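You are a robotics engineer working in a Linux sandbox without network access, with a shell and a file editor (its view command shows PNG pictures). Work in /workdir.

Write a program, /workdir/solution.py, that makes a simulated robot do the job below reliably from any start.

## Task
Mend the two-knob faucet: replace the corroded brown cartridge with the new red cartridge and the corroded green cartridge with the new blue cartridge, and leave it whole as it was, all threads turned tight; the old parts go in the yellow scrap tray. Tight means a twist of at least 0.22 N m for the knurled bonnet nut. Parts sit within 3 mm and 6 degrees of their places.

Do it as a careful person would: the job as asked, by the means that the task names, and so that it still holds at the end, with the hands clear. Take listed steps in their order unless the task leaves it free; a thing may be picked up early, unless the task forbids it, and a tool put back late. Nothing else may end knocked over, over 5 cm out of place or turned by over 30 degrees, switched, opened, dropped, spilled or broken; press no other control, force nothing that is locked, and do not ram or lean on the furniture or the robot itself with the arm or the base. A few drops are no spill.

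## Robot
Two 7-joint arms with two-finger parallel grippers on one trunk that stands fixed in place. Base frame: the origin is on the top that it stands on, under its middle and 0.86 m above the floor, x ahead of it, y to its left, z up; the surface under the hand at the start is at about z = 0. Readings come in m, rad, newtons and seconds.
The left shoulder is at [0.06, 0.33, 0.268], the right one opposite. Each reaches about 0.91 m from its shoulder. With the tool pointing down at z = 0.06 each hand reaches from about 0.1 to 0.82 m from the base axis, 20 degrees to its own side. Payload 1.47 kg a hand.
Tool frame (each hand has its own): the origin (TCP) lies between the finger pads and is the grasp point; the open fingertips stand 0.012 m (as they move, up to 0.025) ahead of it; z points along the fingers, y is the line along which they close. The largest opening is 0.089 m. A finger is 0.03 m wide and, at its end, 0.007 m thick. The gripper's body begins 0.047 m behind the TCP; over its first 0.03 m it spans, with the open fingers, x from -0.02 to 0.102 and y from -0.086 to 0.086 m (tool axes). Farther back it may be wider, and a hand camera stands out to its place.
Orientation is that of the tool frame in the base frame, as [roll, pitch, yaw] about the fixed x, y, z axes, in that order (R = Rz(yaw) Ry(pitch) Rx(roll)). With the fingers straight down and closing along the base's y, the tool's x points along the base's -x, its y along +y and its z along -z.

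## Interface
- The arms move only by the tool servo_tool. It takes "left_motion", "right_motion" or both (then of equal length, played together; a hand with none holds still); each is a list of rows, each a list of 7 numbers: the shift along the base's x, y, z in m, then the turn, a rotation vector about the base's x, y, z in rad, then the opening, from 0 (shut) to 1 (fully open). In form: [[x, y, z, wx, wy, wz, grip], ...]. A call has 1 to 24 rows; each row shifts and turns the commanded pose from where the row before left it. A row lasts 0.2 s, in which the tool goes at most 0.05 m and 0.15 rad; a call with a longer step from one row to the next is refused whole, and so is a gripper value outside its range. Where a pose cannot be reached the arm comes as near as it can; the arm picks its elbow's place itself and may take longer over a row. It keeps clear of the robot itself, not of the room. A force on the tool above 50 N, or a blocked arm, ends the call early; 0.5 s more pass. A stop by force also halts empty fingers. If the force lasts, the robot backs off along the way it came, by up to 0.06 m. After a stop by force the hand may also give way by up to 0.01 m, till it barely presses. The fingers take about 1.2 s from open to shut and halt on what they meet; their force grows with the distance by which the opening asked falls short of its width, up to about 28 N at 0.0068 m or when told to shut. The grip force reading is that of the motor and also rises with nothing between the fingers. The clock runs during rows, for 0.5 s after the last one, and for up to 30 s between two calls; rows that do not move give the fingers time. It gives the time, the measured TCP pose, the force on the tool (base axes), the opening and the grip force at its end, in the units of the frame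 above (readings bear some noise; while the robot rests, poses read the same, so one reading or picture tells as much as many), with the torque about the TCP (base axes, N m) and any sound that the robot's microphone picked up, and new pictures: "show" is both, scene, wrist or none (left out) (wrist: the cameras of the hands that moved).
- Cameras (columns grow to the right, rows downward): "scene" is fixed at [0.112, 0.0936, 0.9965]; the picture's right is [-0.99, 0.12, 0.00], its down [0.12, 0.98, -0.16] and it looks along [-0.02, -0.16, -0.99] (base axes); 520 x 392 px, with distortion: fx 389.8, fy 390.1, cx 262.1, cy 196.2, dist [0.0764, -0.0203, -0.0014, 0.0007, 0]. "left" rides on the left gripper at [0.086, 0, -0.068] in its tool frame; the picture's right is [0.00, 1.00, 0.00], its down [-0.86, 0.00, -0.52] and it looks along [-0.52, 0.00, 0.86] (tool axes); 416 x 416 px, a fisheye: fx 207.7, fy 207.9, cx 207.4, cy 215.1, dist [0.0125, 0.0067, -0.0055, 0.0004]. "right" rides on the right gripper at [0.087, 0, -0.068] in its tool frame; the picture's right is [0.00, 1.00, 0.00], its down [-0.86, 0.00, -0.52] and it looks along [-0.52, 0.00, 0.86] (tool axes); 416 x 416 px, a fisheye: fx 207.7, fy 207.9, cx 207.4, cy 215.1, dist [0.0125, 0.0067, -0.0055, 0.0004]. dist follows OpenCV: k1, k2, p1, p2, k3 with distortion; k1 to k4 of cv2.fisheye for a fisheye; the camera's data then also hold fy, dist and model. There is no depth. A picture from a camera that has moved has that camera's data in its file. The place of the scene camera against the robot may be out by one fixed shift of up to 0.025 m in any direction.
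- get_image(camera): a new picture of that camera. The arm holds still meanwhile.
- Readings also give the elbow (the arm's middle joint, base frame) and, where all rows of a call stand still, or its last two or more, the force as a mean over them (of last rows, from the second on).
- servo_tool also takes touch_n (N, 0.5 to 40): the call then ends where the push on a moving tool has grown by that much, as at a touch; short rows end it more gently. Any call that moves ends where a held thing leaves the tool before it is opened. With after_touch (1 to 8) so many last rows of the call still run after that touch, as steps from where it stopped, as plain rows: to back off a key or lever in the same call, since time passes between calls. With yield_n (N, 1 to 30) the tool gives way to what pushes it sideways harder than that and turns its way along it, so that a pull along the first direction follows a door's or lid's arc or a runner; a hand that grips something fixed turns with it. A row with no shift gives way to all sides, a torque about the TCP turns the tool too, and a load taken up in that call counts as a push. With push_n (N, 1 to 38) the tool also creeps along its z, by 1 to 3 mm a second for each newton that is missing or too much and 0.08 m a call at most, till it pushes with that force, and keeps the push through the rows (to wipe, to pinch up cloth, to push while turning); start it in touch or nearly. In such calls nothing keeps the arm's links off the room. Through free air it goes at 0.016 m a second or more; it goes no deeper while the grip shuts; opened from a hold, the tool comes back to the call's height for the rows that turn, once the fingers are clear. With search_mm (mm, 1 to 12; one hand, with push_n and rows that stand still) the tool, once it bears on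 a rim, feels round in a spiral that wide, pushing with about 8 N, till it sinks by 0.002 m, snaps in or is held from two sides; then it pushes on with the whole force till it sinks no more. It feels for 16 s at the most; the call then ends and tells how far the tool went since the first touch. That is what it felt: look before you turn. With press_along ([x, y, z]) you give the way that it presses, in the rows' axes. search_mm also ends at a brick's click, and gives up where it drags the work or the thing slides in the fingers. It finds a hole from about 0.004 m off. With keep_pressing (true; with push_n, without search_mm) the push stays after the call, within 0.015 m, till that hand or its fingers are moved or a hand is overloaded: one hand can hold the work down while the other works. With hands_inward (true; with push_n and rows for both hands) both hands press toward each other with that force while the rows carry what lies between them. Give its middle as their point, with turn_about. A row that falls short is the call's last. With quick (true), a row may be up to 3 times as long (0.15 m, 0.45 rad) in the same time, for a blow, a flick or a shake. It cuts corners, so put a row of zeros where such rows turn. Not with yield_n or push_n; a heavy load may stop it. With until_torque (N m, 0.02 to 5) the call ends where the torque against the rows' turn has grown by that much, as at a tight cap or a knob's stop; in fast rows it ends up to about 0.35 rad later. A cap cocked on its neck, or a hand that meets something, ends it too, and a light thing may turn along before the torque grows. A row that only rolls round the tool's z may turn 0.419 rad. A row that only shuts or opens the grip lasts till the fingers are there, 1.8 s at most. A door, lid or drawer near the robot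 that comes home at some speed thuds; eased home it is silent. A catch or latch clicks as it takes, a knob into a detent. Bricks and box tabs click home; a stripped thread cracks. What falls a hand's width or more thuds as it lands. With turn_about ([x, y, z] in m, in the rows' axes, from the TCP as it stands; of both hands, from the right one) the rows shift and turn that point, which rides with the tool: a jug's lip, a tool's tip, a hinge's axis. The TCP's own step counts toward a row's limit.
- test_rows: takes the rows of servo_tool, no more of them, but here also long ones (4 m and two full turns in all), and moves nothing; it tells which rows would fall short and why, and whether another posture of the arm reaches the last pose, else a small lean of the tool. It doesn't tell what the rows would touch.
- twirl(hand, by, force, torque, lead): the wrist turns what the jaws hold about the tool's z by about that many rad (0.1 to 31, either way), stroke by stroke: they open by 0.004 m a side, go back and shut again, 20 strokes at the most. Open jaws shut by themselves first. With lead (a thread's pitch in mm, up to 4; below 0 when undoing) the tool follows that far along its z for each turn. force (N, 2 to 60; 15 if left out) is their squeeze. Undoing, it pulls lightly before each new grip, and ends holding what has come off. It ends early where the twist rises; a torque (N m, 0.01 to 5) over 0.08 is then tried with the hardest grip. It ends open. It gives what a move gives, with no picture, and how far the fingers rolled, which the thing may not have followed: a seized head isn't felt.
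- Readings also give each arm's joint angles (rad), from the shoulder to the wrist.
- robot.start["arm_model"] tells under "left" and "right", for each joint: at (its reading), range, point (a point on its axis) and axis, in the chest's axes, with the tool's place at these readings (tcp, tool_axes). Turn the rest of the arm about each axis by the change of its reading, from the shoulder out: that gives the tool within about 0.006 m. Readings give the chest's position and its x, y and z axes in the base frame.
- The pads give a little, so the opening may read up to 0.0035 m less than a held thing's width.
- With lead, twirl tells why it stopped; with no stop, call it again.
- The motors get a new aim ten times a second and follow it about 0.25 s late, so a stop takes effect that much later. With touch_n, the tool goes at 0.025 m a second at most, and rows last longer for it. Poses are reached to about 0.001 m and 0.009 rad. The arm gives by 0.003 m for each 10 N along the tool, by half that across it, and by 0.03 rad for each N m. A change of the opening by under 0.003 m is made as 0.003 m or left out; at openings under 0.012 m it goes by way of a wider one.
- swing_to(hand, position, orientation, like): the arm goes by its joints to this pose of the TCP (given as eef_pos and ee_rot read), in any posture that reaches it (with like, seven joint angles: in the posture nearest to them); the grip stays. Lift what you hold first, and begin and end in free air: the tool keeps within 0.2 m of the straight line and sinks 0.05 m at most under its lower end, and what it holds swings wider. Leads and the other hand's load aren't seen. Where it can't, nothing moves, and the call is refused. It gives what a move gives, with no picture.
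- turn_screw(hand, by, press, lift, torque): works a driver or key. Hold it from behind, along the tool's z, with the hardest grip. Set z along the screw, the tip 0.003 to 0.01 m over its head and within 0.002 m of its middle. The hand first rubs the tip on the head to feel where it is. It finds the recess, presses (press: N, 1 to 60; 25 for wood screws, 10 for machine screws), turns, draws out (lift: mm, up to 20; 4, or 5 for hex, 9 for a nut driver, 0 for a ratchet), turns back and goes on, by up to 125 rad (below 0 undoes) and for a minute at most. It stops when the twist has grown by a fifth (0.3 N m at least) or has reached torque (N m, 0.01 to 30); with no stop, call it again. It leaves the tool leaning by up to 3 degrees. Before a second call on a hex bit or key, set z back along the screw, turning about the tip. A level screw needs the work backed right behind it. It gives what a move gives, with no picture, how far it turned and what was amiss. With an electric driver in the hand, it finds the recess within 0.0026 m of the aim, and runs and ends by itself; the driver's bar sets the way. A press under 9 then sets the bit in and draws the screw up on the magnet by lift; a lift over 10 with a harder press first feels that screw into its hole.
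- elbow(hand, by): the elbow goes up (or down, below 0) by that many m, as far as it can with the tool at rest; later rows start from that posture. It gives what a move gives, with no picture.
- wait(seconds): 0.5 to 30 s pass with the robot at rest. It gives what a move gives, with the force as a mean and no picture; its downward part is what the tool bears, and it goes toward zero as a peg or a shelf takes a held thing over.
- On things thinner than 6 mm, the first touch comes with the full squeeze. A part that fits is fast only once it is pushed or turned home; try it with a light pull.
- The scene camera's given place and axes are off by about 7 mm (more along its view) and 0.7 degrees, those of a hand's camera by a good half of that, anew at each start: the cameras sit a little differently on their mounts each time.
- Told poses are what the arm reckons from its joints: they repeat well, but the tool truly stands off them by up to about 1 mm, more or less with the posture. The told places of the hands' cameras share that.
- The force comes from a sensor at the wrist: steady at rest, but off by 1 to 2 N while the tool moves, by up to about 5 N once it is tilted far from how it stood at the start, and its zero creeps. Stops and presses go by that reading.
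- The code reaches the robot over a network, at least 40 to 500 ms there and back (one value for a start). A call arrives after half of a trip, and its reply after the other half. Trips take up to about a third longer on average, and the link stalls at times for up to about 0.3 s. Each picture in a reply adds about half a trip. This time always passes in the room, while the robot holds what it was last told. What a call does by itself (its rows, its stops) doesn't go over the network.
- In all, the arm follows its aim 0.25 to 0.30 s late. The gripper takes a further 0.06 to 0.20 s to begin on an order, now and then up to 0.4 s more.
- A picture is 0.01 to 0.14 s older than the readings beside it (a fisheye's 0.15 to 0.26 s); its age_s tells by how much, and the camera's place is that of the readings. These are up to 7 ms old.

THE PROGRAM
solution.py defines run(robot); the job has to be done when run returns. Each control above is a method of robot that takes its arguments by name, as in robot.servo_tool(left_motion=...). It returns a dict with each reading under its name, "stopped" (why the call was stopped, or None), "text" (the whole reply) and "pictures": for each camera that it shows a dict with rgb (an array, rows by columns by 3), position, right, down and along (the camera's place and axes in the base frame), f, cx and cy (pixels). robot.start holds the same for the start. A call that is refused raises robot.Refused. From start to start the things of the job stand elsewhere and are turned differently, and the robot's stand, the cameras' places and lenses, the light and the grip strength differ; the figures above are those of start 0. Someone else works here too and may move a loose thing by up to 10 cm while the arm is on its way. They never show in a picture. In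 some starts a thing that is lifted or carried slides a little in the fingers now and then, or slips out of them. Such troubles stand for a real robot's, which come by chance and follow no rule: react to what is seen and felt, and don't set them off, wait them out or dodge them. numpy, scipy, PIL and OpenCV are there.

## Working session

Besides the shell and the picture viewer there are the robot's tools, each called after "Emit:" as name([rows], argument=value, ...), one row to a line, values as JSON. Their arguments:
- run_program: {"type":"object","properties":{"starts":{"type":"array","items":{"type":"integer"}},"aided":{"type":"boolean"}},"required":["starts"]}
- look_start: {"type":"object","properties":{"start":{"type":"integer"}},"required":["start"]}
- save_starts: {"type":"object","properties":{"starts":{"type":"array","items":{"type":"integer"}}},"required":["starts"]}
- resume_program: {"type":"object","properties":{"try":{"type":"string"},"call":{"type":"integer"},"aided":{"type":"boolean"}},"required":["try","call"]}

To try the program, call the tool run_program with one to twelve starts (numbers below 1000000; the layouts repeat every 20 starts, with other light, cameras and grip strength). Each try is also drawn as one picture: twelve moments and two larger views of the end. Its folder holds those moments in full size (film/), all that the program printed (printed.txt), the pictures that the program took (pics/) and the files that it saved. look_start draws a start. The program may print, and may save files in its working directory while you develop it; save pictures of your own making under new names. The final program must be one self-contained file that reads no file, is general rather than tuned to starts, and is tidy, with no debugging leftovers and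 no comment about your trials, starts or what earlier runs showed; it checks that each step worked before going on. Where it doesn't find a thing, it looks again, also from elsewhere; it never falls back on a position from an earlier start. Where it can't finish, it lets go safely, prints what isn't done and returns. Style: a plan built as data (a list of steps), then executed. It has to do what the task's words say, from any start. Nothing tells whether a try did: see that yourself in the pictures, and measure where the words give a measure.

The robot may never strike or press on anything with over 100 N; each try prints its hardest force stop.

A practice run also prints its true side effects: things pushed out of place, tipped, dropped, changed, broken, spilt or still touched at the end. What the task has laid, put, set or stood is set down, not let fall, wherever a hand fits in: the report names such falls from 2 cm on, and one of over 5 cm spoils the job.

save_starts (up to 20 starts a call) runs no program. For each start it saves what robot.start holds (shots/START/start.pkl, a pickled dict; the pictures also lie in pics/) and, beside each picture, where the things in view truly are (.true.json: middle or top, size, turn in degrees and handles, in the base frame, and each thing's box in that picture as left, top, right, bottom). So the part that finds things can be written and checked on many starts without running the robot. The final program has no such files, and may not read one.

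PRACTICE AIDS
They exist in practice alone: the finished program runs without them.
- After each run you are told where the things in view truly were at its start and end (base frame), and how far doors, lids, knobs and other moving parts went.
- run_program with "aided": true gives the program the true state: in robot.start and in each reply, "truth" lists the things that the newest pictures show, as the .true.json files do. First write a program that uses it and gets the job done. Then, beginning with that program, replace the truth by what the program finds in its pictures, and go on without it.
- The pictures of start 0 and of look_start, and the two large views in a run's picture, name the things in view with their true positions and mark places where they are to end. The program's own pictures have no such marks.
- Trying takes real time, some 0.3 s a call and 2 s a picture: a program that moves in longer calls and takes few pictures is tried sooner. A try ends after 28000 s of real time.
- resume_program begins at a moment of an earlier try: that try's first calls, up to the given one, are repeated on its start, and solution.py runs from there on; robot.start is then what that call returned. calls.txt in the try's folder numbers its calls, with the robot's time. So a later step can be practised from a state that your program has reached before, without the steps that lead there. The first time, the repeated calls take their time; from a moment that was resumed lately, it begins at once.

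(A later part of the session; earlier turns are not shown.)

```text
truly, at the end (base frame, m): chrome spout cover middle [0.321, 0.018, 0.096], turned 89.0 degrees; red faucet knob middle [0.287, 0.07, 0.106], turned -104.0 degrees; blue faucet knob middle [0.287, -0.032, 0.106], turned -92.0 degrees; corroded brown cartridge middle [0.192, 0.002, 0.046], turned -119.0 degrees; corroded green cartridge middle [0.137, 0.018, 0.046], turned -6.0 degrees; scrap top [0.163, 0.01, 0.016], turned 5.0 degrees; flosser wand middle [0.421, -0.49, 0.126], turned -90.0 degrees; beaker middle [0.21, -0.47, 0.043], turned 0.0 degrees; gel nail swatch middle [0.222, 0.48, 0.004], turned 0.0 degrees; nail lamp timer key middle [0.448, 0.438, 0.086], slid to -0.0 (shut 0.0, open 0.003); wax pot middle [0.5, 0.624, 0.089], turned -90.0 degrees; gel nail swatch middle [0.222, 0.42, 0.004], turned 0.0 degrees; flosser switch middle [0.442, -0.435, 0.038], turned to -0.0 degrees (shut 0.0, open 50.0); wax warmer middle [0.497, 0.64, 0.057], turned -90.0 degrees; gel nail swatch middle [0.222, 0.36, 0.004], turned 0.0 degrees; nail lamp middle [0.433, 0.41, 0.042], turned -90.0 degrees
truly, parts that move: brush washer key slides from 0 (shut) to 3 (open) mm: -0 at the start, -0 to -0 on the way, -0 at the end; shaker cradle turns from 0 (shut) to 8 (open) degrees: -0 at the start, -0 to -0 on the way, -0 at the end; shaker start key slides from 0 (shut) to 3 (open) mm: -0 at the start, -0 to -0 on the way, -0 at the end; charger switch turns from 0 (shut) to 50 (open) degrees: -0 at the start, -0 to -0 on the way, -0 at the end; flosser switch turns from 0 (shut) to 50 (open) degrees: -0 at the start, -0 to -0 on the way, -0 at the end; nail lamp timer key slides from 0 (shut) to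 3 (open) mm: -0 at the start, -0 to -0 on the way, -0 at the end; wax warmer lid turns from 0 (shut) to 105 (open) degrees: -0 at the start, -0 to -0 on the way, -0 at the end; wax warmer dial turns from 0 (shut) to 200 (open) degrees: 0 at the start, 0 to 0 on the way, 0 at the end
take_off red knob: the red knob slipped out of the fingers
scrap green cartridge: the green cartridge slipped out of the fingers
The faucet is mended.

start 56: the program ran to its end; ended at 1421 s after 1053 calls; force stops 0; side effects: none; picture: runs/031_start56/film.png
truly, at the start (base frame, m): new red cartridge middle [0.098, -0.141, 0.01], turned -91.0 degrees; new blue cartridge middle [0.247, -0.102, 0.042], turned -78.0 degrees; chrome spout cover middle [0.251, 0.07, 0.096], turned -90.0 degrees; red faucet knob middle [0.285, 0.121, 0.106], turned -90.0 degrees; blue faucet knob middle [0.285, 0.019, 0.106], turned -90.0 degrees; scrap top [0.295, 0.278, 0.016], turned -90.0 degrees; brush washer key middle [0.41, -0.07, 0.038], slid to -0.0 (shut 0.0, open 0.003); rechargeable battery middle [0.486, 0.054, 0.058], turned 0.0 degrees; brush washer middle [0.463, -0.09, 0.073], turned -90.0 degrees; shaker cradle middle [0.455, 0.098, 0.049], turned to -0.0 degrees (shut 0.0, open 8.0); faucet body middle [0.285, 0.07, 0.045], turned -90.0 degrees; shaker start key middle [0.41, 0.115, 0.035], slid to -0.0 (shut 0.0, open 0.003); polish shaker middle [0.448, 0.09, 0.03], turned -90.0 degrees; brush washer plug middle [0.676, 0.21, 0.192], turned -90.0 degrees; battery charger plug middle [0.676, 0.27, 0.192], turned -90.0 degrees; faucet repair board middle [0.245, 0.07, 0.02], turned -90.0 degrees
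truly, at the end (base frame, m): chrome spout cover middle [0.251, 0.071, 0.096], turned -90.0 degrees; red faucet knob middle [0.286, 0.122, 0.106], turned -116.0 degrees; blue faucet knob middle [0.285, 0.02, 0.106], turned -91.0 degrees; corroded brown cartridge middle [0.306, 0.252, 0.046], turned -93.0 degrees; corroded green cartridge middle [0.309, 0.302, 0.046], turned -58.0 degrees; scrap top [0.295, 0.278, 0.016], turned -90.0 degrees; nail lamp timer key middle [0.448, 0.488, 0.086], slid to -0.0 (shut 0.0, open 0.003); flosser wand middle [0.421, -0.44, 0.126], turned -90.0 degrees; beaker middle [0.21, -0.42, 0.043], turned 0.0 degrees; gel nail swatch middle [0.222, 0.47, 0.004], turned 0.0 degrees; gel nail swatch middle [0.222, 0.41, 0.004], turned 0.0 degrees; nail lamp middle [0.433, 0.46, 0.042], turned -90.0 degrees; flosser switch middle [0.442, -0.385, 0.038], turned to -0.0 degrees (shut 0.0, open 50.0); wax warmer middle [0.497, 0.69, 0.057], turned -90.0 degrees; water flosser middle [0.501, -0.41, 0.088], turned -90.0 degrees; flosser hose middle [0.532, -0.492, 0.023]
truly, parts that move: brush washer key slides from 0 (shut) to 3 (open) mm: -0 at the start, -0 to -0 on the way, -0 at the end; shaker cradle turns from 0 (shut) to 8 (open) degrees: -0 at the start, -0 to -0 on the way, -0 at the end; shaker start key slides from 0 (shut) to 3 (open) mm: -0 at the start, -0 to -0 on the way, -0 at the end; charger switch turns from 0 (shut) to 50 (open) degrees: -0 at the start, -0 to -0 on the way, -0 at the end; flosser switch turns from 0 (shut) to 50 (open) degrees: -0 at the start, -0 to -0 on the way, -0 at the end; nail lamp timer key slides from 0 (shut) to 3 (open) mm: -0 at the start, -0 to -0 on the way, -0 at the end; wax warmer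 lid turns from 0 (shut) to 105 (open) degrees: -0 at the start, -0 to -0 on the way, -0 at the end; wax warmer dial turns from 0 (shut) to 200 (open) degrees: 0 at the start, 0 to 0 on the way, 0 at the end
The faucet is mended.

start 47: the program ran to its end; ended at 1133 s after 734 calls; force stops 0; side effects: none; picture: runs/031_start47/film.png
truly, at the start (base frame, m): new red cartridge middle [0.1, -0.076, 0.01], turned 86.0 degrees; new blue cartridge middle [0.372, -0.193, 0.026], turned 107.0 degrees; chrome spout cover middle [0.251, -0.08, 0.096], turned -90.0 degrees; red faucet knob middle [0.285, -0.029, 0.106], turned -90.0 degrees; blue faucet knob middle [0.285, -0.131, 0.106], turned -90.0 degrees; scrap top [0.295, 0.128, 0.016], turned -90.0 degrees; brush washer key middle [0.41, -0.22, 0.038], slid to -0.0 (shut 0.0, open 0.003); brush washer middle [0.463, -0.24, 0.073], turned -90.0 degrees; shaker cradle middle [0.455, -0.052, 0.049], turned to -0.0 degrees (shut 0.0, open 8.0); rechargeable battery middle [0.486, -0.096, 0.058], turned 0.0 degrees; shaker start key middle [0.41, -0.035, 0.035], slid to -0.0 (shut 0.0, open 0.003); brush washer plug middle [0.676, 0.06, 0.192], turned -90.0 degrees; toothbrush dock plug middle [0.676, -0.34, 0.192], turned -90.0 degrees; faucet body middle [0.285, -0.08, 0.045], turned -90.0 degrees; charger switch middle [0.465, 0.14, 0.027], turned to -0.0 degrees (shut 0.0, open 50.0); battery charger plug middle [0.676, 0.12, 0.192], turned -90.0 degrees
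truly, at the end (base frame, m): new red cartridge middle [0.308, -0.409, 0.03], turned -170.0 degrees; new blue cartridge middle [0.211, 0.101, 0.042], turned 176.0 degrees; chrome spout cover middle [0.072, -0.132, 0.052], turned -90.0 degrees; knurled bonnet nut middle [0.286, -0.029, 0.075], turned -90.0 degrees; knurled bonnet nut middle [0.286, -0.131, 0.075], turned -90.0 degrees; red faucet knob middle [0.184, 0.02, 0.028], turned -150.0 degrees; blue faucet knob middle [0.289, -0.252, 0.028], turned -90.0 degrees; corroded brown cartridge middle [0.286, -0.029, 0.082], turned -90.0 degrees; corroded green cartridge middle [0.286, -0.131, 0.082], turned -90.0 degrees; scrap top [0.296, 0.128, 0.016], turned -90.0 degrees; filling jug middle [0.257, 0.579, 0.063], turned 100.0 degrees; beaker middle [0.21, -0.57, 0.043], turned 0.0 degrees; flosser wand middle [0.421, -0.59, 0.126], turned -90.0 degrees; wax warmer lid middle [0.5, 0.54, 0.12], turned to -0.0 degrees (shut 0.0, open 105.0); wax warmer dial middle [0.408, 0.54, 0.034], turned to 0.0 degrees (shut 0.0, open 200.0); flosser switch middle [0.442, -0.535, 0.038], turned to -0.0 degrees (shut 0.0, open 50.0)
truly, parts that move: brush washer key slides from 0 (shut) to 3 (open) mm: -0 at the start, -0 to -0 on the way, -0 at the end; shaker cradle turns from 0 (shut) to 8 (open) degrees: -0 at the start, -0 to -0 on the way, -0 at the end; shaker start key slides from 0 (shut) to 3 (open) mm: -0 at the start, -0 to -0 on the way, -0 at the end; charger switch turns from 0 (shut) to 50 (open) degrees: -0 at the start, -0 to -0 on the way, -0 at the end; flosser switch turns from 0 (shut) to 50 (open) degrees: -0 at the start, -0 to -0 on the way, -0 at the end; nail lamp timer key slides from 0 (shut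) to 3 (open) mm: -0 at the start, -0 to -0 on the way, -0 at the end; wax warmer lid turns from 0 (shut) to 105 (open) degrees: -0 at the start, -0 to -0 on the way, -0 at the end; wax warmer dial turns from 0 (shut) to 200 (open) degrees: 0 at the start, 0 to 0 on the way, 0 at the end
take_off cover: the cover is not found
take_off red nut: no hand finds a way there
take_off red nut: no hand finds a way there
take_off red nut: no hand finds a way there
take_off red nut: no hand finds a way there
take_off red nut: no hand finds a way there
take_off red nut: no hand finds a way there
take_off red nut: no hand finds a way there
Not done: take_off red nut; scrap brown cartridge; insert red cartridge; screw_on red nut; take_off blue nut; scrap green cartridge; insert blue cartridge; screw_on blue nut; fit_cover cover; fit_knob red knob; fit_knob blue knob; sight_faucet; withdraw

start 50: the program ran to its end; ended at 1236 s after 843 calls; force stops 0; side effects: none; picture: runs/031_start50/film.png
truly, at the start (base frame, m): new red cartridge middle [0.185, 0.026, 0.03], turned -158.0 degrees; new blue cartridge middle [0.297, 0.001, 0.042], turned -91.0 degrees; chrome spout cover middle [0.301, 0.12, 0.096], turned -90.0 degrees; red faucet knob middle [0.335, 0.171, 0.106], turned -90.0 degrees; blue faucet knob middle [0.335, 0.069, 0.106], turned -90.0 degrees; scrap top [0.345, 0.328, 0.016], turned -90.0 degrees; brush washer key middle [0.46, -0.02, 0.038], slid to -0.0 (shut 0.0, open 0.003); rechargeable battery middle [0.536, 0.104, 0.058], turned 0.0 degrees; brush washer middle [0.513, -0.04, 0.073], turned -90.0 degrees; shaker cradle middle [0.505, 0.148, 0.049], turned to -0.0 degrees (shut 0.0, open 8.0); toothbrush dock plug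 middle [0.726, -0.14, 0.192], turned -90.0 degrees; faucet body middle [0.335, 0.12, 0.045], turned -90.0 degrees; shaker start key middle [0.46, 0.165, 0.035], slid to -0.0 (shut 0.0, open 0.003); polish shaker middle [0.498, 0.14, 0.03], turned -90.0 degrees; yellow scrap tray middle [0.345, 0.328, 0.023], turned -90.0 degrees; water flosser plug middle [0.726, -0.2, 0.192], turned -90.0 degrees
truly, at the end (base frame, m): new red cartridge middle [0.185, 0.026, 0.03], turned -158.0 degrees; new blue cartridge middle [0.298, 0.001, 0.042], turned -91.0 degrees; chrome spout cover middle [0.101, -0.101, 0.052], turned -90.0 degrees; knurled bonnet nut middle [0.336, 0.171, 0.075], turned -90.0 degrees; knurled bonnet nut middle [0.336, 0.069, 0.075], turned -90.0 degrees; red faucet knob middle [0.327, -0.031, 0.028], turned 120.0 degrees; blue faucet knob middle [0.347, -0.081, 0.028], turned -90.0 degrees; corroded brown cartridge middle [0.336, 0.171, 0.082], turned -90.0 degrees; corroded green cartridge middle [0.336, 0.069, 0.082], turned -90.0 degrees; scrap top [0.346, 0.328, 0.016], turned -90.0 degrees; gel nail swatch middle [0.272, 0.58, 0.004], turned 0.0 degrees; gel nail swatch middle [0.272, 0.52, 0.004], turned 0.0 degrees; filling jug middle [0.307, 0.779, 0.063], turned 100.0 degrees; gel nail swatch middle [0.272, 0.46, 0.004], turned 0.0 degrees; nail lamp timer key middle [0.498, 0.538, 0.086], slid to -0.0 (shut 0.0, open 0.003); beaker middle [0.26, -0.37, 0.043], turned 0.0 degrees
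truly, parts that move: brush washer key slides from 0 (shut) to 3 (open) mm: -0 at the start, -0 to -0 on the way, -0 at the end; shaker cradle turns from 0 (shut) to 8 (open) degrees: -0 at the start, -0 to -0 on the way, -0 at the end; shaker start key slides from 0 (shut) to 3 (open) mm: -0 at the start, -0 to -0 on the way, -0 at the end; charger switch turns from 0 (shut) to 50 (open) degrees: -0 at the start, -0 to -0 on the way, -0 at the end; nail lamp timer key slides from 0 (shut) to 3 (open) mm: -0 at the start, -0 to -0 on the way, -0 at the end; wax warmer dial turns from 0 (shut) to 200 (open) degrees: 0 at the start, 0 to 0 on the way, 0 at the end; flosser switch turns from 0 (shut) to 50 (open) degrees: -0 at the start, -0 to -0 on the way, -0 at the end
take_off cover: the cover is not found
take_off cover: the cover is not found
take_off cover: the cover is not found
take_off red nut: no hand finds a way there
take_off red nut: no hand finds a way there
take_off red nut: no hand finds a way there
take_off red nut: no hand finds a way there
take_off red nut: no hand finds a way there
take_off red nut: no hand finds a way there
take_off red nut: no hand finds a way there
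Not done: take_off red nut; scrap brown cartridge; insert red cartridge; screw_on red nut; take_off blue nut; scrap green cartridge; insert blue cartridge; screw_on blue nut; fit_cover cover; fit_knob red knob; fit_knob blue knob; sight_faucet; withdraw

start 53: the program ran to its end; ended at 3084 s after 2012 calls; force stops 0; side effects: none; picture: runs/031_start53/film.png
truly, at the start (base frame, m): new red cartridge middle [0.306, -0.247, 0.042], turned -84.0 degrees; new blue cartridge middle [0.199, -0.141, 0.042], turned 99.0 degrees; chrome spout cover middle [0.301, -0.03, 0.096], turned -90.0 degrees; red faucet knob middle [0.335, 0.021, 0.106], turned -90.0 degrees; blue faucet knob middle [0.335, -0.081, 0.106], turned -90.0 degrees; scrap top [0.345, 0.178, 0.016], turned -90.0 degrees; yellow scrap tray middle [0.345, 0.178, 0.023], turned -90.0 degrees; brush washer key middle [0.46, -0.17, 0.038], slid to -0.0 (shut 0.0, open 0.003); faucet body middle [0.335, -0.03, 0.045], turned -90.0 degrees; shaker start key middle [0.46, 0.015, 0.035], slid to -0.0 (shut 0.0, open 0.003); charger switch middle [0.515, 0.19, 0.027], turned to -0.0 degrees (shut 0.0, open 50.0); shaker cradle middle [0.505, -0.002, 0.049], turned to -0.0 degrees (shut 0.0, open 8.0); brush washer middle [0.513, -0.19, 0.073], turned -90.0 degrees; battery charger middle [0.543, 0.15, 0.024], turned -90.0 degrees; rechargeable battery middle [0.536, -0.046, 0.058], turned 0.0 degrees; faucet repair board middle [0.295, -0.03, 0.02], turned -90.0 degrees
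truly, at the end (base frame, m): new red cartridge middle [0.337, 0.021, 0.082], turned -81.0 degrees; new blue cartridge middle [0.337, -0.082, 0.082], turned 98.0 degrees; chrome spout cover middle [0.304, -0.209, 0.047], turned -87.0 degrees; knurled bonnet nut middle [0.337, 0.021, 0.075], turned 135.0 degrees; knurled bonnet nut middle [0.336, -0.081, 0.075], turned 36.0 degrees; red faucet knob middle [0.255, -0.131, 0.028], turned 0.0 degrees; blue faucet knob middle [0.232, 0.088, 0.028], turned -150.0 degrees; corroded brown cartridge middle [0.356, 0.151, 0.046], turned -59.0 degrees; corroded green cartridge middle [0.336, 0.201, 0.046], turned -68.0 degrees; scrap top [0.347, 0.177, 0.016], turned -90.0 degrees; beaker middle [0.26, -0.52, 0.043], turned 0.0 degrees; flosser wand middle [0.471, -0.54, 0.126], turned -90.0 degrees; gel nail swatch middle [0.272, 0.43, 0.004], turned 0.0 degrees; gel nail swatch middle [0.272, 0.37, 0.004], turned 0.0 degrees; flosser switch middle [0.492, -0.485, 0.038], turned to -0.0 degrees (shut 0.0, open 50.0); wax warmer middle [0.547, 0.59, 0.057], turned -90.0 degrees
truly, parts that move: brush washer key slides from 0 (shut) to 3 (open) mm: -0 at the start, -0 to -0 on the way, -0 at the end; shaker start key slides from 0 (shut) to 3 (open) mm: -0 at the start, -0 to -0 on the way, -0 at the end; charger switch turns from 0 (shut) to 50 (open) degrees: -0 at the start, -0 to -0 on the way, -0 at the end; shaker cradle turns from 0 (shut) to 8 (open) degrees: -0 at the start, -0 to -0 on the way, -0 at the end; flosser switch turns from 0 (shut) to 50 (open) degrees: -0 at the start, -0 to -0 on the way, -0 at the end; nail lamp timer key slides from 0 (shut) to 3 (open) mm: -0 at the start, -0 to -0 on the way,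 -0 at the end; wax warmer dial turns from 0 (shut) to 200 (open) degrees: 0 at the start, 0 to 0 on the way, 0 at the end; wax warmer lid turns from 0 (shut) to 105 (open) degrees: -0 at the start, -0 to -0 on the way, -0 at the end
fit_cover cover: the cover slipped out of the fingers
fit_cover cover: the cover is not found
fit_cover cover: the cover is not found
fit_cover cover: the cover is not found
fit_cover cover: the cover is not found
fit_cover cover: the cover is not found
fit_cover cover: the fingers met something on their way round the cover
Not done: fit_cover cover; fit_knob red knob; fit_knob blue knob; sight_faucet; withdraw

start 54: the program ran to its end; ended at 1223 s after 918 calls; force stops 0; side effects: none; picture: runs/031_start54/film.png
truly, at the start (base frame, m): new red cartridge middle [0.341, -0.051, 0.042], turned 24.0 degrees; new blue cartridge middle [0.279, -0.176, 0.042], turned -36.0 degrees; chrome spout cover middle [0.251, -0.03, 0.096], turned -90.0 degrees; red faucet knob middle [0.285, 0.021, 0.106], turned -90.0 degrees; blue faucet knob middle [0.285, -0.081, 0.106], turned -90.0 degrees; scrap top [0.172, -0.018, 0.016], turned 9.0 degrees; brush washer key middle [0.41, -0.17, 0.038], slid to -0.0 (shut 0.0, open 0.003); brush washer middle [0.463, -0.19, 0.073], turned -90.0 degrees; shaker start key middle [0.41, 0.015, 0.035], slid to -0.0 (shut 0.0, open 0.003); shaker cradle middle [0.455, -0.002, 0.049], turned to -0.0 degrees (shut 0.0, open 8.0); toothbrush dock plug middle [0.676, -0.29, 0.192], turned -90.0 degrees; charger switch middle [0.465, 0.19, 0.027], turned to -0.0 degrees (shut 0.0, open 50.0); faucet body middle [0.285, -0.03, 0.045], turned -90.0 degrees; water flosser plug middle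 [0.676, -0.35, 0.192], turned -90.0 degrees; brush washer plug middle [0.676, 0.11, 0.192], turned -90.0 degrees; rechargeable battery middle [0.486, -0.046, 0.058], turned 0.0 degrees
truly, at the end (base frame, m): new blue cartridge middle [0.286, -0.081, 0.082], turned -36.0 degrees; chrome spout cover middle [0.253, -0.029, 0.096], turned -90.0 degrees; red faucet knob middle [0.287, 0.021, 0.106], turned -91.0 degrees; blue faucet knob middle [0.286, -0.081, 0.106], turned -91.0 degrees; corroded brown cartridge middle [0.197, -0.002, 0.046], turned -91.0 degrees; corroded green cartridge middle [0.146, -0.009, 0.046], turned -66.0 degrees; scrap top [0.174, -0.018, 0.016], turned 9.0 degrees; beaker middle [0.21, -0.52, 0.043], turned 0.0 degrees; flosser wand middle [0.421, -0.54, 0.126], turned -90.0 degrees; wax pot middle [0.5, 0.574, 0.089], turned -90.0 degrees; gel nail swatch middle [0.222, 0.43, 0.004], turned 0.0 degrees; flosser switch middle [0.442, -0.485, 0.038], turned to -0.0 degrees (shut 0.0, open 50.0); nail lamp timer key middle [0.448, 0.388, 0.086], slid to -0.0 (shut 0.0, open 0.003); wax warmer middle [0.497, 0.59, 0.057], turned -90.0 degrees; water flosser middle [0.501, -0.51, 0.088], turned -90.0 degrees; gel nail swatch middle [0.222, 0.37, 0.004], turned 0.0 degrees
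truly, parts that move: brush washer key slides from 0 (shut) to 3 (open) mm: -0 at the start, -0 to -0 on the way, -0 at the end; shaker start key slides from 0 (shut) to 3 (open) mm: -0 at the start, -0 to -0 on the way, -0 at the end; shaker cradle turns from 0 (shut) to 8 (open) degrees: -0 at the start, -0 to -0 on the way, -0 at the end; charger switch turns from 0 (shut) to 50 (open) degrees: -0 at the start, -0 to -0 on the way, -0 at the end; flosser switch turns from 0 (shut) to 50 (open) degrees: -0 at the start, -0 to -0 on the way, -0 at the end; nail lamp timer key slides from 0 (shut) to 3 (open) mm: -0 at the start, -0 to -0 on the way, -0 at the end; wax warmer lid turns from 0 (shut) to 105 (open) degrees: -0 at the start, -0 to -0 on the way, -0 at the end; wax warmer dial turns from 0 (shut) to 200 (open) degrees: 0 at the start, 0 to 0 on the way, 0 at the end
The faucet is mended.

start 46: the program ran to its end; ended at 1155 s after 864 calls; force stops 0; side effects: none; picture: runs/031_start46/film.png
truly, at the start (base frame, m): new red cartridge middle [0.266, -0.179, 0.042], turned 45.0 degrees; new blue cartridge middle [0.342, -0.227, 0.042], turned -171.0 degrees; chrome spout cover middle [0.301, -0.03, 0.096], turned -90.0 degrees; red faucet knob middle [0.335, 0.021, 0.106], turned -90.0 degrees; blue faucet knob middle [0.335, -0.081, 0.106], turned -90.0 degrees; scrap top [0.345, 0.178, 0.016], turned -90.0 degrees; faucet body middle [0.335, -0.03, 0.045], turned -90.0 degrees; shaker start key middle [0.46, 0.015, 0.035], slid to -0.0 (shut 0.0, open 0.003); yellow scrap tray middle [0.345, 0.178, 0.023], turned -90.0 degrees; shaker cradle middle [0.505, -0.002, 0.049], turned to -0.0 degrees (shut 0.0, open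 8.0); brush washer key middle [0.46, -0.17, 0.038], slid to -0.0 (shut 0.0, open 0.003); rechargeable battery middle [0.536, -0.046, 0.058], turned 0.0 degrees; polish shaker middle [0.498, -0.01, 0.03], turned -90.0 degrees; faucet repair board middle [0.295, -0.03, 0.02], turned -90.0 degrees; battery charger middle [0.543, 0.15, 0.024], turned -90.0 degrees; brush washer plug middle [0.726, 0.11, 0.192], turned -90.0 degrees
truly, at the end (base frame, m): new blue cartridge middle [0.337, -0.081, 0.082], turned -172.0 degrees; chrome spout cover middle [0.303, -0.029, 0.096], turned -91.0 degrees; red faucet knob middle [0.337, 0.021, 0.106], turned -90.0 degrees; blue faucet knob middle [0.336, -0.081, 0.106], turned -89.0 degrees; corroded brown cartridge middle [0.358, 0.15, 0.046], turned -63.0 degrees; corroded green cartridge middle [0.359, 0.205, 0.046], turned -60.0 degrees; scrap top [0.347, 0.178, 0.016], turned -90.0 degrees; beaker middle [0.26, -0.52, 0.043], turned 0.0 degrees; flosser wand middle [0.471, -0.54, 0.126], turned -90.0 degrees; gel nail swatch middle [0.272, 0.43, 0.004], turned 0.0 degrees; gel nail swatch middle [0.272, 0.37, 0.004], turned 0.0 degrees; flosser switch middle [0.492, -0.485, 0.038], turned to -0.0 degrees (shut 0.0, open 50.0); wax pot middle [0.55, 0.574, 0.089], turned -90.0 degrees; nail lamp timer key middle [0.498, 0.388, 0.086], slid to -0.0 (shut 0.0, open 0.003); wax warmer middle [0.547, 0.59, 0.057], turned -90.0 degrees; water flosser middle [0.551, -0.51, 0.088], turned -90.0 degrees
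truly, parts that move: shaker start key slides from 0 (shut) to 3 (open) mm: -0 at the start, -0 to -0 on the way, -0 at the end; shaker cradle turns from 0 (shut) to 8 (open) degrees: -0 at the start, -0 to -0 on the way, -0 at the end; brush washer key slides from 0 (shut) to 3 (open) mm: -0 at the start, -0 to -0 on the way, -0 at the end; flosser switch turns from 0 (shut) to 50 (open) degrees: -0 at the start, -0 to -0 on the way, -0 at the end; nail lamp timer key slides from 0 (shut) to 3 (open) mm: -0 at the start, -0 to -0 on the way, -0 at the end; charger switch turns from 0 (shut) to 50 (open) degrees: -0 at the start, -0 to -0 on the way, -0 at the end; wax warmer dial turns from 0 (shut) to 200 (open) degrees: 0 at the start, 0 to 0 on the way, 0 at the end; wax warmer lid turns from 0 (shut) to 105 (open) degrees: -0 at the start, -0 to -0 on the way, -0 at the end
The faucet is mended.

start 48: the program ran to its end; ended at 1270 s after 864 calls; force stops 0; side effects: none; picture: runs/031_start48/film.png
truly, at the start (base frame, m): new red cartridge middle [0.27, -0.218, 0.042], turned 121.0 degrees; new blue cartridge middle [0.307, -0.145, 0.042], turned 18.0 degrees; chrome spout cover middle [0.301, -0.03, 0.096], turned -90.0 degrees; red faucet knob middle [0.335, 0.021, 0.106], turned -90.0 degrees; blue faucet knob middle [0.335, -0.081, 0.106], turned -90.0 degrees; scrap top [0.345, 0.178, 0.016], turned -90.0 degrees; brush washer key middle [0.46, -0.17, 0.038], slid to -0.0 (shut 0.0, open 0.003); brush washer middle [0.513, -0.19, 0.073], turned -90.0 degrees; faucet body middle [0.335, -0.03, 0.045], turned -90.0 degrees; rechargeable battery middle [0.536, -0.046, 0.058], turned 0.0 degrees; shaker start key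 middle [0.46, 0.015, 0.035], slid to -0.0 (shut 0.0, open 0.003); shaker cradle middle [0.505, -0.002, 0.049], turned to -0.0 degrees (shut 0.0, open 8.0); toothbrush dock plug middle [0.726, -0.29, 0.192], turned -90.0 degrees; yellow scrap tray middle [0.345, 0.178, 0.023], turned -90.0 degrees; water flosser plug middle [0.726, -0.35, 0.192], turned -90.0 degrees; polish shaker middle [0.498, -0.01, 0.03], turned -90.0 degrees
truly, at the end (base frame, m): new blue cartridge middle [0.337, -0.081, 0.082], turned 19.0 degrees; chrome spout cover middle [0.304, -0.03, 0.096], turned -91.0 degrees; red faucet knob middle [0.337, 0.021, 0.106], turned -89.0 degrees; blue faucet knob middle [0.337, -0.081, 0.106], turned -92.0 degrees; corroded brown cartridge middle [0.358, 0.151, 0.046], turned -62.0 degrees; corroded green cartridge middle [0.358, 0.206, 0.046], turned -60.0 degrees; scrap top [0.347, 0.178, 0.016], turned -90.0 degrees; beaker middle [0.26, -0.52, 0.043], turned 0.0 degrees; flosser wand middle [0.471, -0.54, 0.126], turned -90.0 degrees; gel nail swatch middle [0.272, 0.43, 0.004], turned 0.0 degrees; gel nail swatch middle [0.272, 0.37, 0.004], turned 0.0 degrees; flosser switch middle [0.492, -0.485, 0.038], turned to -0.0 degrees (shut 0.0, open 50.0); wax pot middle [0.55, 0.574, 0.089], turned -90.0 degrees; nail lamp timer key middle [0.498, 0.388, 0.086], slid to -0.0 (shut 0.0, open 0.003); wax warmer middle [0.547, 0.59, 0.057], turned -90.0 degrees; water flosser middle [0.551, -0.51, 0.088], turned -90.0 degrees
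truly, parts that move: brush washer key slides from 0 (shut) to 3 (open) mm: -0 at the start, -0 to -0 on the way, -0 at the end; shaker start key slides from 0 (shut) to 3 (open) mm: -0 at the start, -0 to -0 on the way, -0 at the end; shaker cradle turns from 0 (shut) to 8 (open) degrees: -0 at the start, -0 to -0 on the way, -0 at the end; charger switch turns from 0 (shut) to 50 (open) degrees: -0 at the start, -0 to -0 on the way, -0 at the end; flosser switch turns from 0 (shut) to 50 (open) degrees: -0 at the start, -0 to -0 on the way, -0 at the end; nail lamp timer key slides from 0 (shut) to 3 (open) mm: -0 at the start, -0 to -0 on the way, -0 at the end; wax warmer dial turns from 0 (shut) to 200 (open) degrees: 0 at the start, 0 to 0 on the way, 0 at the end; wax warmer lid turns from 0 (shut) to 105 (open) degrees: -0 at the start, -0 to -0 on the way, -0 at the end
The faucet is mended.

start 51: the program ran to its end; ended at 1299 s after 949 calls; force stops 0; side effects: none; picture: runs/031_start51/film.png
truly, at the start (base frame, m): new red cartridge middle [0.223, -0.162, 0.042], turned 10.0 degrees; new blue cartridge middle [0.297, -0.147, 0.042], turned -152.0 degrees; chrome spout cover middle [0.301, -0.03, 0.096], turned -90.0 degrees; red faucet knob middle [0.335, 0.021, 0.106], turned -90.0 degrees; blue faucet knob middle [0.335, -0.081, 0.106], turned -90.0 degrees; scrap top [0.345, 0.178, 0.016], turned -90.0 degrees; faucet body middle [0.335, -0.03, 0.045], turned -90.0 degrees; shaker start key middle [0.46, 0.015, 0.035], slid to -0.0 (shut 0.0, open 0.003); yellow scrap tray middle [0.345, 0.178, 0.023], turned -90.0 degrees; shaker cradle middle [0.505, -0.002, 0.049], turned to -0.0 degrees (shut 0.0, open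 8.0); brush washer key middle [0.46, -0.17, 0.038], slid to -0.0 (shut 0.0, open 0.003); charger switch middle [0.515, 0.19, 0.027], turned to -0.0 degrees (shut 0.0, open 50.0); brush washer middle [0.513, -0.19, 0.073], turned -90.0 degrees; rechargeable battery middle [0.536, -0.046, 0.058], turned 0.0 degrees; polish shaker middle [0.498, -0.01, 0.03], turned -90.0 degrees; faucet repair board middle [0.295, -0.03, 0.02], turned -90.0 degrees
truly, at the end (base frame, m): new red cartridge middle [0.338, 0.019, 0.082], turned 9.0 degrees; new blue cartridge middle [0.337, -0.083, 0.082], turned -153.0 degrees; chrome spout cover middle [0.304, -0.032, 0.096], turned -91.0 degrees; red faucet knob middle [0.338, 0.019, 0.106], turned -89.0 degrees; blue faucet knob middle [0.337, -0.083, 0.106], turned -90.0 degrees; corroded brown cartridge middle [0.358, 0.15, 0.046], turned -61.0 degrees; corroded green cartridge middle [0.337, 0.199, 0.046], turned -61.0 degrees; scrap top [0.347, 0.176, 0.016], turned -90.0 degrees; beaker middle [0.26, -0.52, 0.043], turned 0.0 degrees; flosser wand middle [0.471, -0.54, 0.126], turned -90.0 degrees; gel nail swatch middle [0.272, 0.43, 0.004], turned 0.0 degrees; gel nail swatch middle [0.272, 0.37, 0.004], turned 0.0 degrees; flosser switch middle [0.492, -0.485, 0.038], turned to -0.0 degrees (shut 0.0, open 50.0); wax pot middle [0.55, 0.574, 0.089], turned -90.0 degrees; nail lamp timer key middle [0.498, 0.388, 0.086], slid to -0.0 (shut 0.0, open 0.003); wax warmer middle [0.547, 0.59, 0.057], turned -90.0 degrees
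truly, parts that move: shaker start key slides from 0 (shut) to 3 (open) mm: -0 at the start, -0 to -0 on the way, -0 at the end; shaker cradle turns from 0 (shut) to 8 (open) degrees: -0 at the start, -0 to -0 on the way, -0 at the end; brush washer key slides from 0 (shut) to 3 (open) mm: -0 at the start, -0 to -0 on the way, -0 at the end; charger switch turns from 0 (shut) to 50 (open) degrees: -0 at the start, -0 to -0 on the way, -0 at the end; flosser switch turns from 0 (shut) to 50 (open) degrees: -0 at the start, -0 to -0 on the way, -0 at the end; nail lamp timer key slides from 0 (shut) to 3 (open) mm: -0 at the start, -0 to -0 on the way, -0 at the end; wax warmer dial turns from 0 (shut) to 200 (open) degrees: 0 at the start, 0 to 0 on the way, 0 at the end; wax warmer lid turns from 0 (shut) to 105 (open) degrees: -0 at the start, -0 to -0 on the way, -0 at the end
The faucet is mended.
```

```bash
cd /workdir; for r in 47 50; do echo "######## $r"; W=330 dev/L 031_start$r "'take_off', 'cover'" | grep -vE "^ *#[0-9]+ . t[0-9]+ 1 \[|  view [0-9]+ $|test:" | awk '/red nut/{c++} c<3' | grep -vE "^ {7,}#" | head -60; done
```

```text
######## 47
===== ('take_off', 'cover') calls 353 t 481.6 real 22:57:11
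> take_off cover
  > take_hold cover
     #356 l t485 7 [0.2739 -0.0818 0.1812] j7 1.14 F [0.4, 0.2, -0.2] Tz 0.01 g 0.0452 
    > lower_around left cover 
   #364 l t494 7 [0.2738 -0.0814 0.2149] j7 1.09 F [-0.1, 0.4, -2.8] Tz 0.0 g 0.0207 
  > park cover
     #366 l t497 8 [0.0933 -0.132 0.1161] j7 1.74 F [0.5, 0.1, -2.5] Tz 0.01 g 0.0207 
    > set_down left 
    > confirm left cover
    < confirm (False, 'q 0.02', '[0.072 -0.132 0.052] tilt 0 ERR [-0.1 0.4 -0.] tt 0 ty -90.0')
    > locate cover
      > ranked cover 
      < ranked []
      > ranked cover 
      < ranked [('0.51', '[0.113 -0.074 0.096] tilt 0 ERR [41. 57.6 44.] tt 0 ty -90.0'), ('0.22', '[0.074 -0.133 0.096] tilt 0 ERR [1.6 -0.9 44.] ttilt 0 tyaw -90.0')]
      > ranked cover 
      < ranked []
      > ranked cover 
      < ranked []
      > ranked cover 
      < ranked [('0.59', '[0.225 -0.097 0.064] tilt 0 ERR [153. 34.8 12.] tt 0 ty -90.0'), ('0.59', '[0.225 -0.097 0.064] tilt 0 ERR [152.8 34.9 12.] ttilt 0 tyaw -90.0'), ('0.57', '[0.225 -0.098 0.064] tilt 0 ERR [152.6 34.2 12.] ttilt 0 tyaw -90.0')]
      > ranked cover 
      < ranked []
      > ranked cover 
      < ranked [('0.44', '[-0.142 -0.169 0.052] tilt 0 ERR [-214.3 -36.7 0.] tt 0 ty -90.0')]
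      > ranked cover 
      < ranked [('0.22', '[0.402 -0.451 0.096] tilt 0 ERR [329.8 -318.9 44.] tt 0 ty -90.0')]
      > ranked cover 
      < ranked [('0.51', '[0.221 -0.235 0.064] tilt 0 ERR [149.4 -102.6 12.] tt 0 ty -90.0'), ('0.49', '[0.253 -0.253 0.064] tilt 0 ERR [181.3 -120.7 12.] ttilt 0 tyaw -90.0'), ('0.49', '[0.252 -0.255 0.064] tilt 0 ERR [180.1 -123.3 12.] ttilt 0 tyaw -90.0'), ('0.38', '[0.16 -0.267 0.064] tilt 0 ERR [ 88.3 -135. 12.] ttilt 0 tya
      > ranked cover 
      < ranked []
       TROUBLE the cover is not found
     TROUBLE the cover is not found
   TROUBLE the cover is not found
> back_off 
> take_off cover
  > park cover
    > locate cover
      > ranked cover 
      < ranked []
      > ranked cover 
      < ranked [('0.34', '[0.522 -0.15 0.096] tilt 0 ERR [450. -17.8 44.] tt 0 ty -90.0'), ('0.26', '[0.534 -0.126 0.096] tilt 0 ERR [462.1 6.4 44.] ttilt 0 tyaw -90.0')]
      > ranked cover 
      < ranked [('0.37', '[0.231 -0.103 0.096] tilt 0 ERR [159.4 28.7 44.] tt 0 ty -90.0'), ('0.37', '[0.238 -0.091 0.096] tilt 0 ERR [165.8 40.9 44.] ttilt 0 tyaw -90.0')]
      > ranked cover 
      < ranked [('0.28', '[0.319 -0.08 0.096] tilt 0 ERR [246.7 51.9 44.] tt 0 ty -90.0'), ('0.21', '[0.252 -0.082 0.096] tilt 0 ERR [179.7 49.9 44.] ttilt 0 tyaw -90.0')]
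      > ranked cover 
      < ranked [('0.24', '[0.319 -0.081 0.096] tilt 0 ERR [246.8 51.4 44.] tt 0 ty -90.0')]
    < locate [0.319 -0.081 0.096] tilt 0 ERR [246.8 51.4 44.] tt 0 ty -90.0
===== ('take_off', 'red nut') calls 675 t 1075.8 real 23:10:23
> take_off red nut
  > sight_faucet 
     #677 r t1087 24 [0.301 -0.0628 0.2106] j7 -0.62 F [-0.2, -0.1, 0.3] Tz 0.0 g 0.0224 
     #678 r t1090 13 [0.3078 -0.0234 0.1929] j7 -2.17 F [-0.3, -0.2, 0.3] Tz 0.0 g 0.0224 
     #682 r t1093 5 [0.308 -0.1438 0.192] j7 -2.26 F [-0.4, -0.1, 0.0] Tz -0.01 g 0.0224 
  < sight_faucet [0.2871 -0.0799 0. ] yaw -0.001 ERR [1.1 0.1] ty -90.0
######## 50
===== ('take_off', 'cover') calls 263 t 357.4 real 22:52:48
> take_off cover
  > take_hold cover
     #266 l t361 10 [0.3235 0.1202 0.1802] j7 0.54 F [0.0, 0.0, 0.4] Tz 0.0 g 0.0452 
    > lower_around left cover 
   #271 l t369 7 [0.3236 0.1191 0.2154] j7 0.53 F [-0.1, -0.1, -2.0] Tz 0.0 g 0.0208 
  > park cover
     #273 l t372 12 [0.1231 -0.1011 0.1159] j7 1.50 F [-0.2, 0.0, -1.8] Tz 0.0 g 0.0208 
    > set_down left 
    > confirm left cover
    < confirm (False, 'q -0.06', '[0.101 -0.1 0.052] tilt 0 ERR [0. 0.5 -0.] tt 0 ty -90.0')
    > locate cover
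      > ranked cover 
      < ranked [('0.31', '[0.557 0.186 0.064] tilt 0 ERR [455.8 287.1 12.] tt 0 ty -90.0')]
      > ranked cover 
      < ranked []
      > ranked cover 
      < ranked [('0.62', '[0.281 -0.052 0.052] tilt 0 ERR [179.9 49.5 0.] tt 0 ty -90.0')]
      > ranked cover 
      < ranked []
      > ranked cover 
      < ranked []
       TROUBLE the cover is not found
     TROUBLE the cover is not found
   TROUBLE the cover is not found
> back_off 
> take_off cover
  > park cover
    > locate cover
      > ranked cover 
      < ranked []
      > ranked cover 
      < ranked [('0.61', '[0.284 -0.05 0.064] tilt 0 ERR [182.8 50.7 12.] tt 0 ty -90.0'), ('0.49', '[0.287 0.039 0.096] tilt 0 ERR [186.3 139.6 44.] ttilt 0 tyaw -90.0'), ('0.23', '[0.304 0.118 0.096] tilt 0 ERR [203.2 218.8 44.] ttilt 0 tyaw -90.0')]
      > ranked cover 
      < ranked []
      > ranked cover 
      < ranked []
      > ranked cover 
      < ranked [('0.51', '[0.284 -0.071 0.064] tilt 0 ERR [183. 29.5 12.] tt 0 ty -90.0'), ('0.36', '[0.371 0.011 0.064] tilt 0 ERR [270. 111.7 12.] ttilt 0 tyaw -90.0'), ('0.36', '[0.297 0.123 0.096] tilt 0 ERR [196.1 224. 44.] ttilt 0 tyaw -90.0')]
      > ranked cover 
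      < ranked []
      > ranked cover 
      < ranked [('0.62', '[0.612 0.124 0.052] tilt 0 ERR [510.9 225.2 0.] tt 0 ty -90.0'), ('0.59', '[0.67 0.091 0.052] tilt 0 ERR [569.4 192. 0.] ttilt 0 tyaw -90.0'), ('0.47', '[0.672 0.137 0.052] tilt 0 ERR [571.2 237.6 0.] ttilt 0 tyaw -90.0'), ('0.28', '[0.628 -0.023 0.096] tilt 0 ERR [526.9 78.3 44.] ttilt 0 tyaw -90.0')]
      > ranked cover 
      < ranked []
      > ranked cover 
      < ranked []
      > ranked cover 
      < ranked []
       TROUBLE the cover is not found
     TROUBLE the cover is not found
   TROUBLE the cover is not found
> back_off 
> take_off cover
  > park cover
    > locate cover
      > ranked cover 
      < ranked [('0.32', '[0.199 -0.053 0.052] tilt 0 ERR [98. 48. 0.] tt 0 ty -90.0'), ('0.21', '[0.159 -0.108 0.052] tilt 0 ERR [57.8 -7.3 0.] ttilt 0 tyaw -90.0')]
      > ranked cover 
      < ranked []
```

```bash
cd /workdir && echo "######## 45"; W=400 dev/L 031_start45 | grep -E "=====|cover|TROUBLE|force" | head -60;  echo "######## 53"; W=400 dev/L 031_start53 "'fit_cover'" | grep -vE "^ *#[0-9]+ . t[0-9]+ 1 \[|  view [0-9]+ $|test:" | grep -vE "^ {9,}#" | head -50
```

```text
######## 45
===== ('survey',) calls 0 t 0.0 real 22:45:40
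===== ('stand_up', 'red cartridge') calls 147 t 203.0 real 22:49:47
===== ('stand_up', 'blue cartridge') calls 186 t 252.7 real 22:50:51
===== ('take_off', 'blue knob') calls 186 t 252.7 real 22:50:51
===== ('take_off', 'red knob') calls 245 t 335.2 real 22:53:08
     TROUBLE the red knob slipped out of the fingers
   TROUBLE the red knob slipped out of the fingers
===== ('take_off', 'cover') calls 308 t 427.6 real 22:55:46
> take_off cover
  > take_hold cover
    > lower_around left cover 
  > park cover
    > confirm left cover
    > locate cover
      > ranked cover 
===== ('take_off', 'red nut') calls 342 t 481.1 real 22:56:50
===== ('scrap', 'brown cartridge') calls 398 t 572.7 real 22:59:16
     TROUBLE the brown cartridge does not come off
       #466 l SLIDE 0.034 42 [0.2851 0.0697 0.107] -> [0.2871 0.0671 0.1425] g 0.0148 107:-6/1 107:-13/3 110:-13/1 112:-15/1 114:-16/0 117:-16/1 124:-16/2 128:-14/2 130:-15/1 142:-0/0!the force[]
===== ('insert', 'red cartridge') calls 481 t 674.0 real 23:01:57
===== ('screw_on', 'red nut') calls 536 t 753.0 real 23:04:25
===== ('take_off', 'blue nut') calls 611 t 860.0 real 23:08:02
===== ('scrap', 'green cartridge') calls 666 t 936.4 real 23:10:20
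     TROUBLE the green cartridge does not come off
       #749 r SLIDE 0.034 42 [0.2866 -0.0303 0.107] -> [0.2873 -0.0257 0.1414] g 0.008 107:-0/1!the held t[] 107:-5/1 107:-3/1!stopped in row 1 (left hand): the held t[] 108:-8/1 110:-12/1 112:-12/2 113:-15/1 116:-15/2 122:0/1!stopped in row 1 (right hand): the held [] 122:-2/1 123:-8/2 127:0/1!stopped in row 1 (left hand): the force [] 127:-0/1!stopped in row 1 (left hand): the held t[] 127:-6/1 
       TROUBLE the green cartridge slipped out of the fingers
     TROUBLE the green cartridge slipped out of the fingers
   TROUBLE the green cartridge slipped out of the fingers
     TROUBLE the green cartridge does not come off
===== ('insert', 'blue cartridge') calls 859 t 1183.0 real 23:16:41
===== ('screw_on', 'blue nut') calls 923 t 1251.5 real 23:18:30
===== ('fit_cover', 'cover') calls 991 t 1355.4 real 23:21:34
> fit_cover cover
  > take_off cover
    > park cover
  > bring cover 
    > park cover
    > pick cover 
      > take_up cover 
        > confirm left cover
        > lower_around left cover 
   view 94 HELD cover [0.255 0.019 0.178] tilt 0 ERR [-70. -0.1 0.2] tt 1 ty 90.0
===== ('fit_knob', 'red knob') calls 1025 t 1416.5 real 23:23:06
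===== ('fit_knob', 'blue knob') calls 1070 t 1473.1 real 23:24:25
===== ('sight_faucet',) calls 1154 t 1613.5 real 23:27:35
===== ('withdraw',) calls 1163 t 1622.9 real 23:27:46
######## 53
===== ('fit_cover', 'cover') calls 863 t 1185.1 real 23:15:59
> fit_cover cover
  > take_off cover
    > park cover
  > bring cover 
    > park cover
    > sight_faucet 
       #865 r t1187 5 [0.3573 0.0312 0.1898] j7 -2.25 F [-0.2, -0.2, 1.0] Tz -0.01 g 0.0525 
       #869 r t1190 5 [0.3565 -0.0898 0.1893] j7 -2.50 F [-0.1, -0.2, 0.6] Tz 0.0 g 0.0525 
    < sight_faucet [0.3372 -0.031 0. ] yaw -0.006 ERR [0.2 -1.] ty -90.0
    > pick cover 
      > take_up cover 
        > confirm right cover
        < confirm (True, 'q 0.77', '[0.328 -0.213 0.064] tilt 0 ERR [1.5 -0.6 0.] tt 0 ty -90.0')
        > lower_around right cover 
     #884 r t1205 8 [0.3417 -0.1497 0.2168] j7 -2.60 F [0.1, -0.2, 1.0] Tz -0.01 g 0.0 the held thing left the tool 
     TROUBLE the cover slipped out of the fingers
   TROUBLE the cover slipped out of the fingers
> back_off 
> fit_cover cover
  > take_off cover
    > park cover
      > locate cover
        > ranked cover 
        < ranked []
        > ranked cover 
        < ranked [('0.51', '[0.174 -0.038 0.096] tilt 0 ERR [-130. 171.1 49.] tt 40 ty -87.0'), ('0.51', '[0.174 -0.038 0.096] tilt 0 ERR [-130. 170.9 49.] ttilt 40 tyaw -87.0'), ('0.50', '[0.174 -0.039 0.096] tilt 0 ERR [-129.9 170.4 49.] ttilt 40 tyaw -87.0'), ('0.43', '[0.227 -0.183 0.096] tilt 0 ERR [-76.7 26.2 49.] ttilt 40 tyaw -87.0')]
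        > ranked cover 
        < ranked []
        > ranked cover 
        < ranked []
        > ranked cover 
        < ranked []
        > ranked cover 
        < ranked [('0.73', '[0.621 -0.024 0.064] tilt 0 ERR [317.4 184.7 17.] tt 40 ty -87.0'), ('0.51', '[0.606 -0.18 0.096] tilt 0 ERR [301.8 29.1 49.] ttilt 40 tyaw -87.0'), ('0.35', '[0.599 -0.185 0.096] tilt 0 ERR [294.8 23.6 49.] ttilt 40 tyaw -87.0')]
        > ranked cover 
        < ranked []
        > ranked cover 
        < ranked [('0.42', '[0.358 -0.185 0.052] tilt 0 ERR [53.5 23.7 5.] tt 40 ty -87.0'), ('0.21', '[0.492 0.05 0.096] tilt 0 ERR [188.3 258.8 49.] ttilt 40 tyaw -87.0')]
        > ranked cover 
        < ranked [('0.47', '[0.301 -0.211 0.064] tilt 0 ERR [-3.3 -2.4 17.] tt 40 ty -87.0'), ('0.36', '[0.325 -0.144 0.052] tilt 0 ERR [21.5 65.2 5.] ttilt 40 tyaw -87.0'), ('0.31', '[0.302 -0.21 0.064] tilt 0 ERR [-2. -1.2 17.] ttilt 40 tyaw -87.0')]
        > ranked cover 
        < ranked []
        > ranked cover 
        < ranked []
         TROUBLE the cover is not found
       TROUBLE the cover is not found
     TROUBLE the cover is not found
   TROUBLE the cover is not found
> back_off 
```

```bash
cd /workdir && W=330 dev/L 031_start45 "'take_off', 'cover'" | sed -n 1,45p | grep -vE "^ *#[0-9]+ . t[0-9]+ 1 \["; for r in 47 50; do W=120 dev/L 031_start$r "'take_off', 'cover'" | grep -E "view|confirm" | head -6;done;  W=120 dev/L 031_start53 "'fit_cover'" | grep -E "view|confirm|#88[0-9]" | head -16
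```

```text
===== ('take_off', 'cover') calls 308 t 427.6 real 22:55:46
> take_off cover
  > take_hold cover
     #310 l t432 14 [0.274 0.0193 0.1793] j7 0.94 F [0.2, -0.3, -0.8] Tz 0.01 g 0.0448 
    > lower_around left cover 
       #312 l t436 1 {'touch_n': 5} [0.2737 0.0198 0.135] j7 0.94 F [0.0, -0.2, -0.4] Tz 0.01 g 0.0448 
   #316 l t441 7 [0.2741 0.0192 0.215] j7 0.95 F [-0.1, -0.2, -3.0] Tz 0.0 g 0.0209 
  > park cover
     #318 l t444 10 [0.0943 -0.1312 0.1159] j7 1.56 F [-0.1, -0.2, -2.7] Tz 0.0 g 0.0209 
    > set_down left 
       #320 l t447 1 {'touch_n': 2.5} [0.0947 -0.1318 0.0915] j7 1.58 F [0.0, -0.1, -2.0] Tz 0.01 g 0.0209 TOUCH 
       #322 l t449 3 [0.0949 -0.1318 0.1365] j7 1.54 F [0.1, -0.3, -0.4] Tz 0.0 g 0.0456 
    > confirm left cover
       view 46 
    < confirm (False, 'q 0.11', '[0.072 -0.132 0.052] tilt 0 ERR [-1.5 0.3 -0.] tt 0 ty -90.0')
    > locate cover
       #326 l t456 24 [0.26 0.5699 0.2993] j7 -1.67 F [0.1, -0.2, -0.4] Tz 0.0 g 0.0456 
       #327 l t457 2 [0.2603 0.5699 0.2997] j7 -1.67 F [0.0, -0.2, -0.5] Tz 0.0 g 0.0456 
       #328 r t459 elbow 1 {'hand': 'right', 'by': 0.10869493578495698} [0.2598 -0.5705 0.2991] j7 -2.46 F [-0.3, -0.2, -0.3] Tz 0.01 g 0.022 
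       #330 r t463 15 [0.1894 -0.0818 0.2395] j7 -1.35 F [-0.3, -0.8, 0.0] Tz 0.02 g 0.022 
       view 47 
       #333 r t466 elbow 1 {'hand': 'right', 'by': 0.15925188034930582} [0.19 -0.0819 0.2393] j7 -0.60 F [-0.6, -0.3, 0.1] Tz 0.02 g 0.022 
       #335 r t470 14 [0.1899 -0.0815 0.2389] j7 -2.00 F [-0.2, -0.3, -0.1] Tz 0.01 g 0.022 
       view 48 
       #339 r t477 24 [0.1898 -0.0814 0.2395] j7 0.66 F [-0.6, -0.5, -0.7] Tz 0.02 g 0.022 
       #340 r t480 13 [0.1894 -0.0815 0.2394] j7 2.00 F [-0.7, -0.6, -0.5] Tz 0.02 g 0.022 
       view 49 
      > ranked cover 
      < ranked [('0.28', '[0.142 -0.132 0.052] tilt 0 ERR [67.7 0.4 0.] tt 0 ty -90.0'), ('0.26', '[0.074 -0.132 0.052] tilt 0 ERR [-0. -0.5 0.] ttilt 0 tyaw -90.0')]
    < locate [0.142 -0.132 0.052] tilt 0 ERR [67.7 0.4 0.] tt 0 ty -90.0
===== ('take_off', 'red nut') calls 342 t 481.1 real 22:56:50
> take_off red nut
  > sight_faucet 
     #343 r t487 elbow 1 {'hand': 'right', 'by': 0.07403824044776786} [0.1895 -0.082 0.2391] j7 2.49 F [-0.3, -0.5, -0.4] Tz 0.02 g 0.022 
     #345 r t493 24 [0.2655 0.0246 0.2076] j7 -0.45 F [-0.6, -0.6, 0.1] Tz 0.02 g 0.022 
     #346 r t496 13 [0.3051 0.0795 0.1901] j7 -2.13 F [-0.9, -0.5, 0.0] Tz 0.02 g 0.022 
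     view 50 
     #350 r t499 5 [0.3056 -0.0408 0.1899] j7 -2.16 F [-0.3, -0.6, 0.2] Tz 0.01 g 0.022 
     view 51 
    > confirm left cover
       view 48 
    < confirm (False, 'q 0.02', '[0.072 -0.132 0.052] tilt 0 ERR [-0.1 0.4 -0.] tt 0 ty -90.0')
       view 49 
       view 50 
       view 51 
    > confirm left cover
       view 40 
    < confirm (False, 'q -0.06', '[0.101 -0.1 0.052] tilt 0 ERR [0. 0.5 -0.] tt 0 ty -90.0')
       view 41 
       view 42 
       view 43 
       view 91 
       view 92 
        > confirm right cover
           view 93 
        < confirm (True, 'q 0.77', '[0.328 -0.213 0.064] tilt 0 ERR [1.5 -0.6 0.] tt 0 ty -90.0')
           #880 r t1201 1 [0.3499 -0.2127 0.1037] j7 -2.74 F [-0.4, -0.2, 1.1] Tz -0.01 g 0.0455 
         #881 r t1202 1 [0.3501 -0.2128 0.1037] j7 -2.75 F [0.2, 0.2, 0.9] Tz -0.06 g 0.0206 
         #882 r t1203 3 [0.3501 -0.2129 0.1238] j7 -2.75 F [-0.4, -0.3, -1.6] Tz -0.02 g 0.0206 
     #884 r t1205 8 [0.3417 -0.1497 0.2168] j7 -2.60 F [0.1, -0.2, 1.0] Tz -0.01 g 0.0 the held thing left the tool 
         #886 r t1208 14 [0.3539 -0.0977 0.2394] j7 -0.99 F [-0.2, 0.0, 0.6] Tz 0.0 g 0.0 
         view 94 
         view 95 
         view 96 
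         view 97 
         view 98 
         view 99 
```

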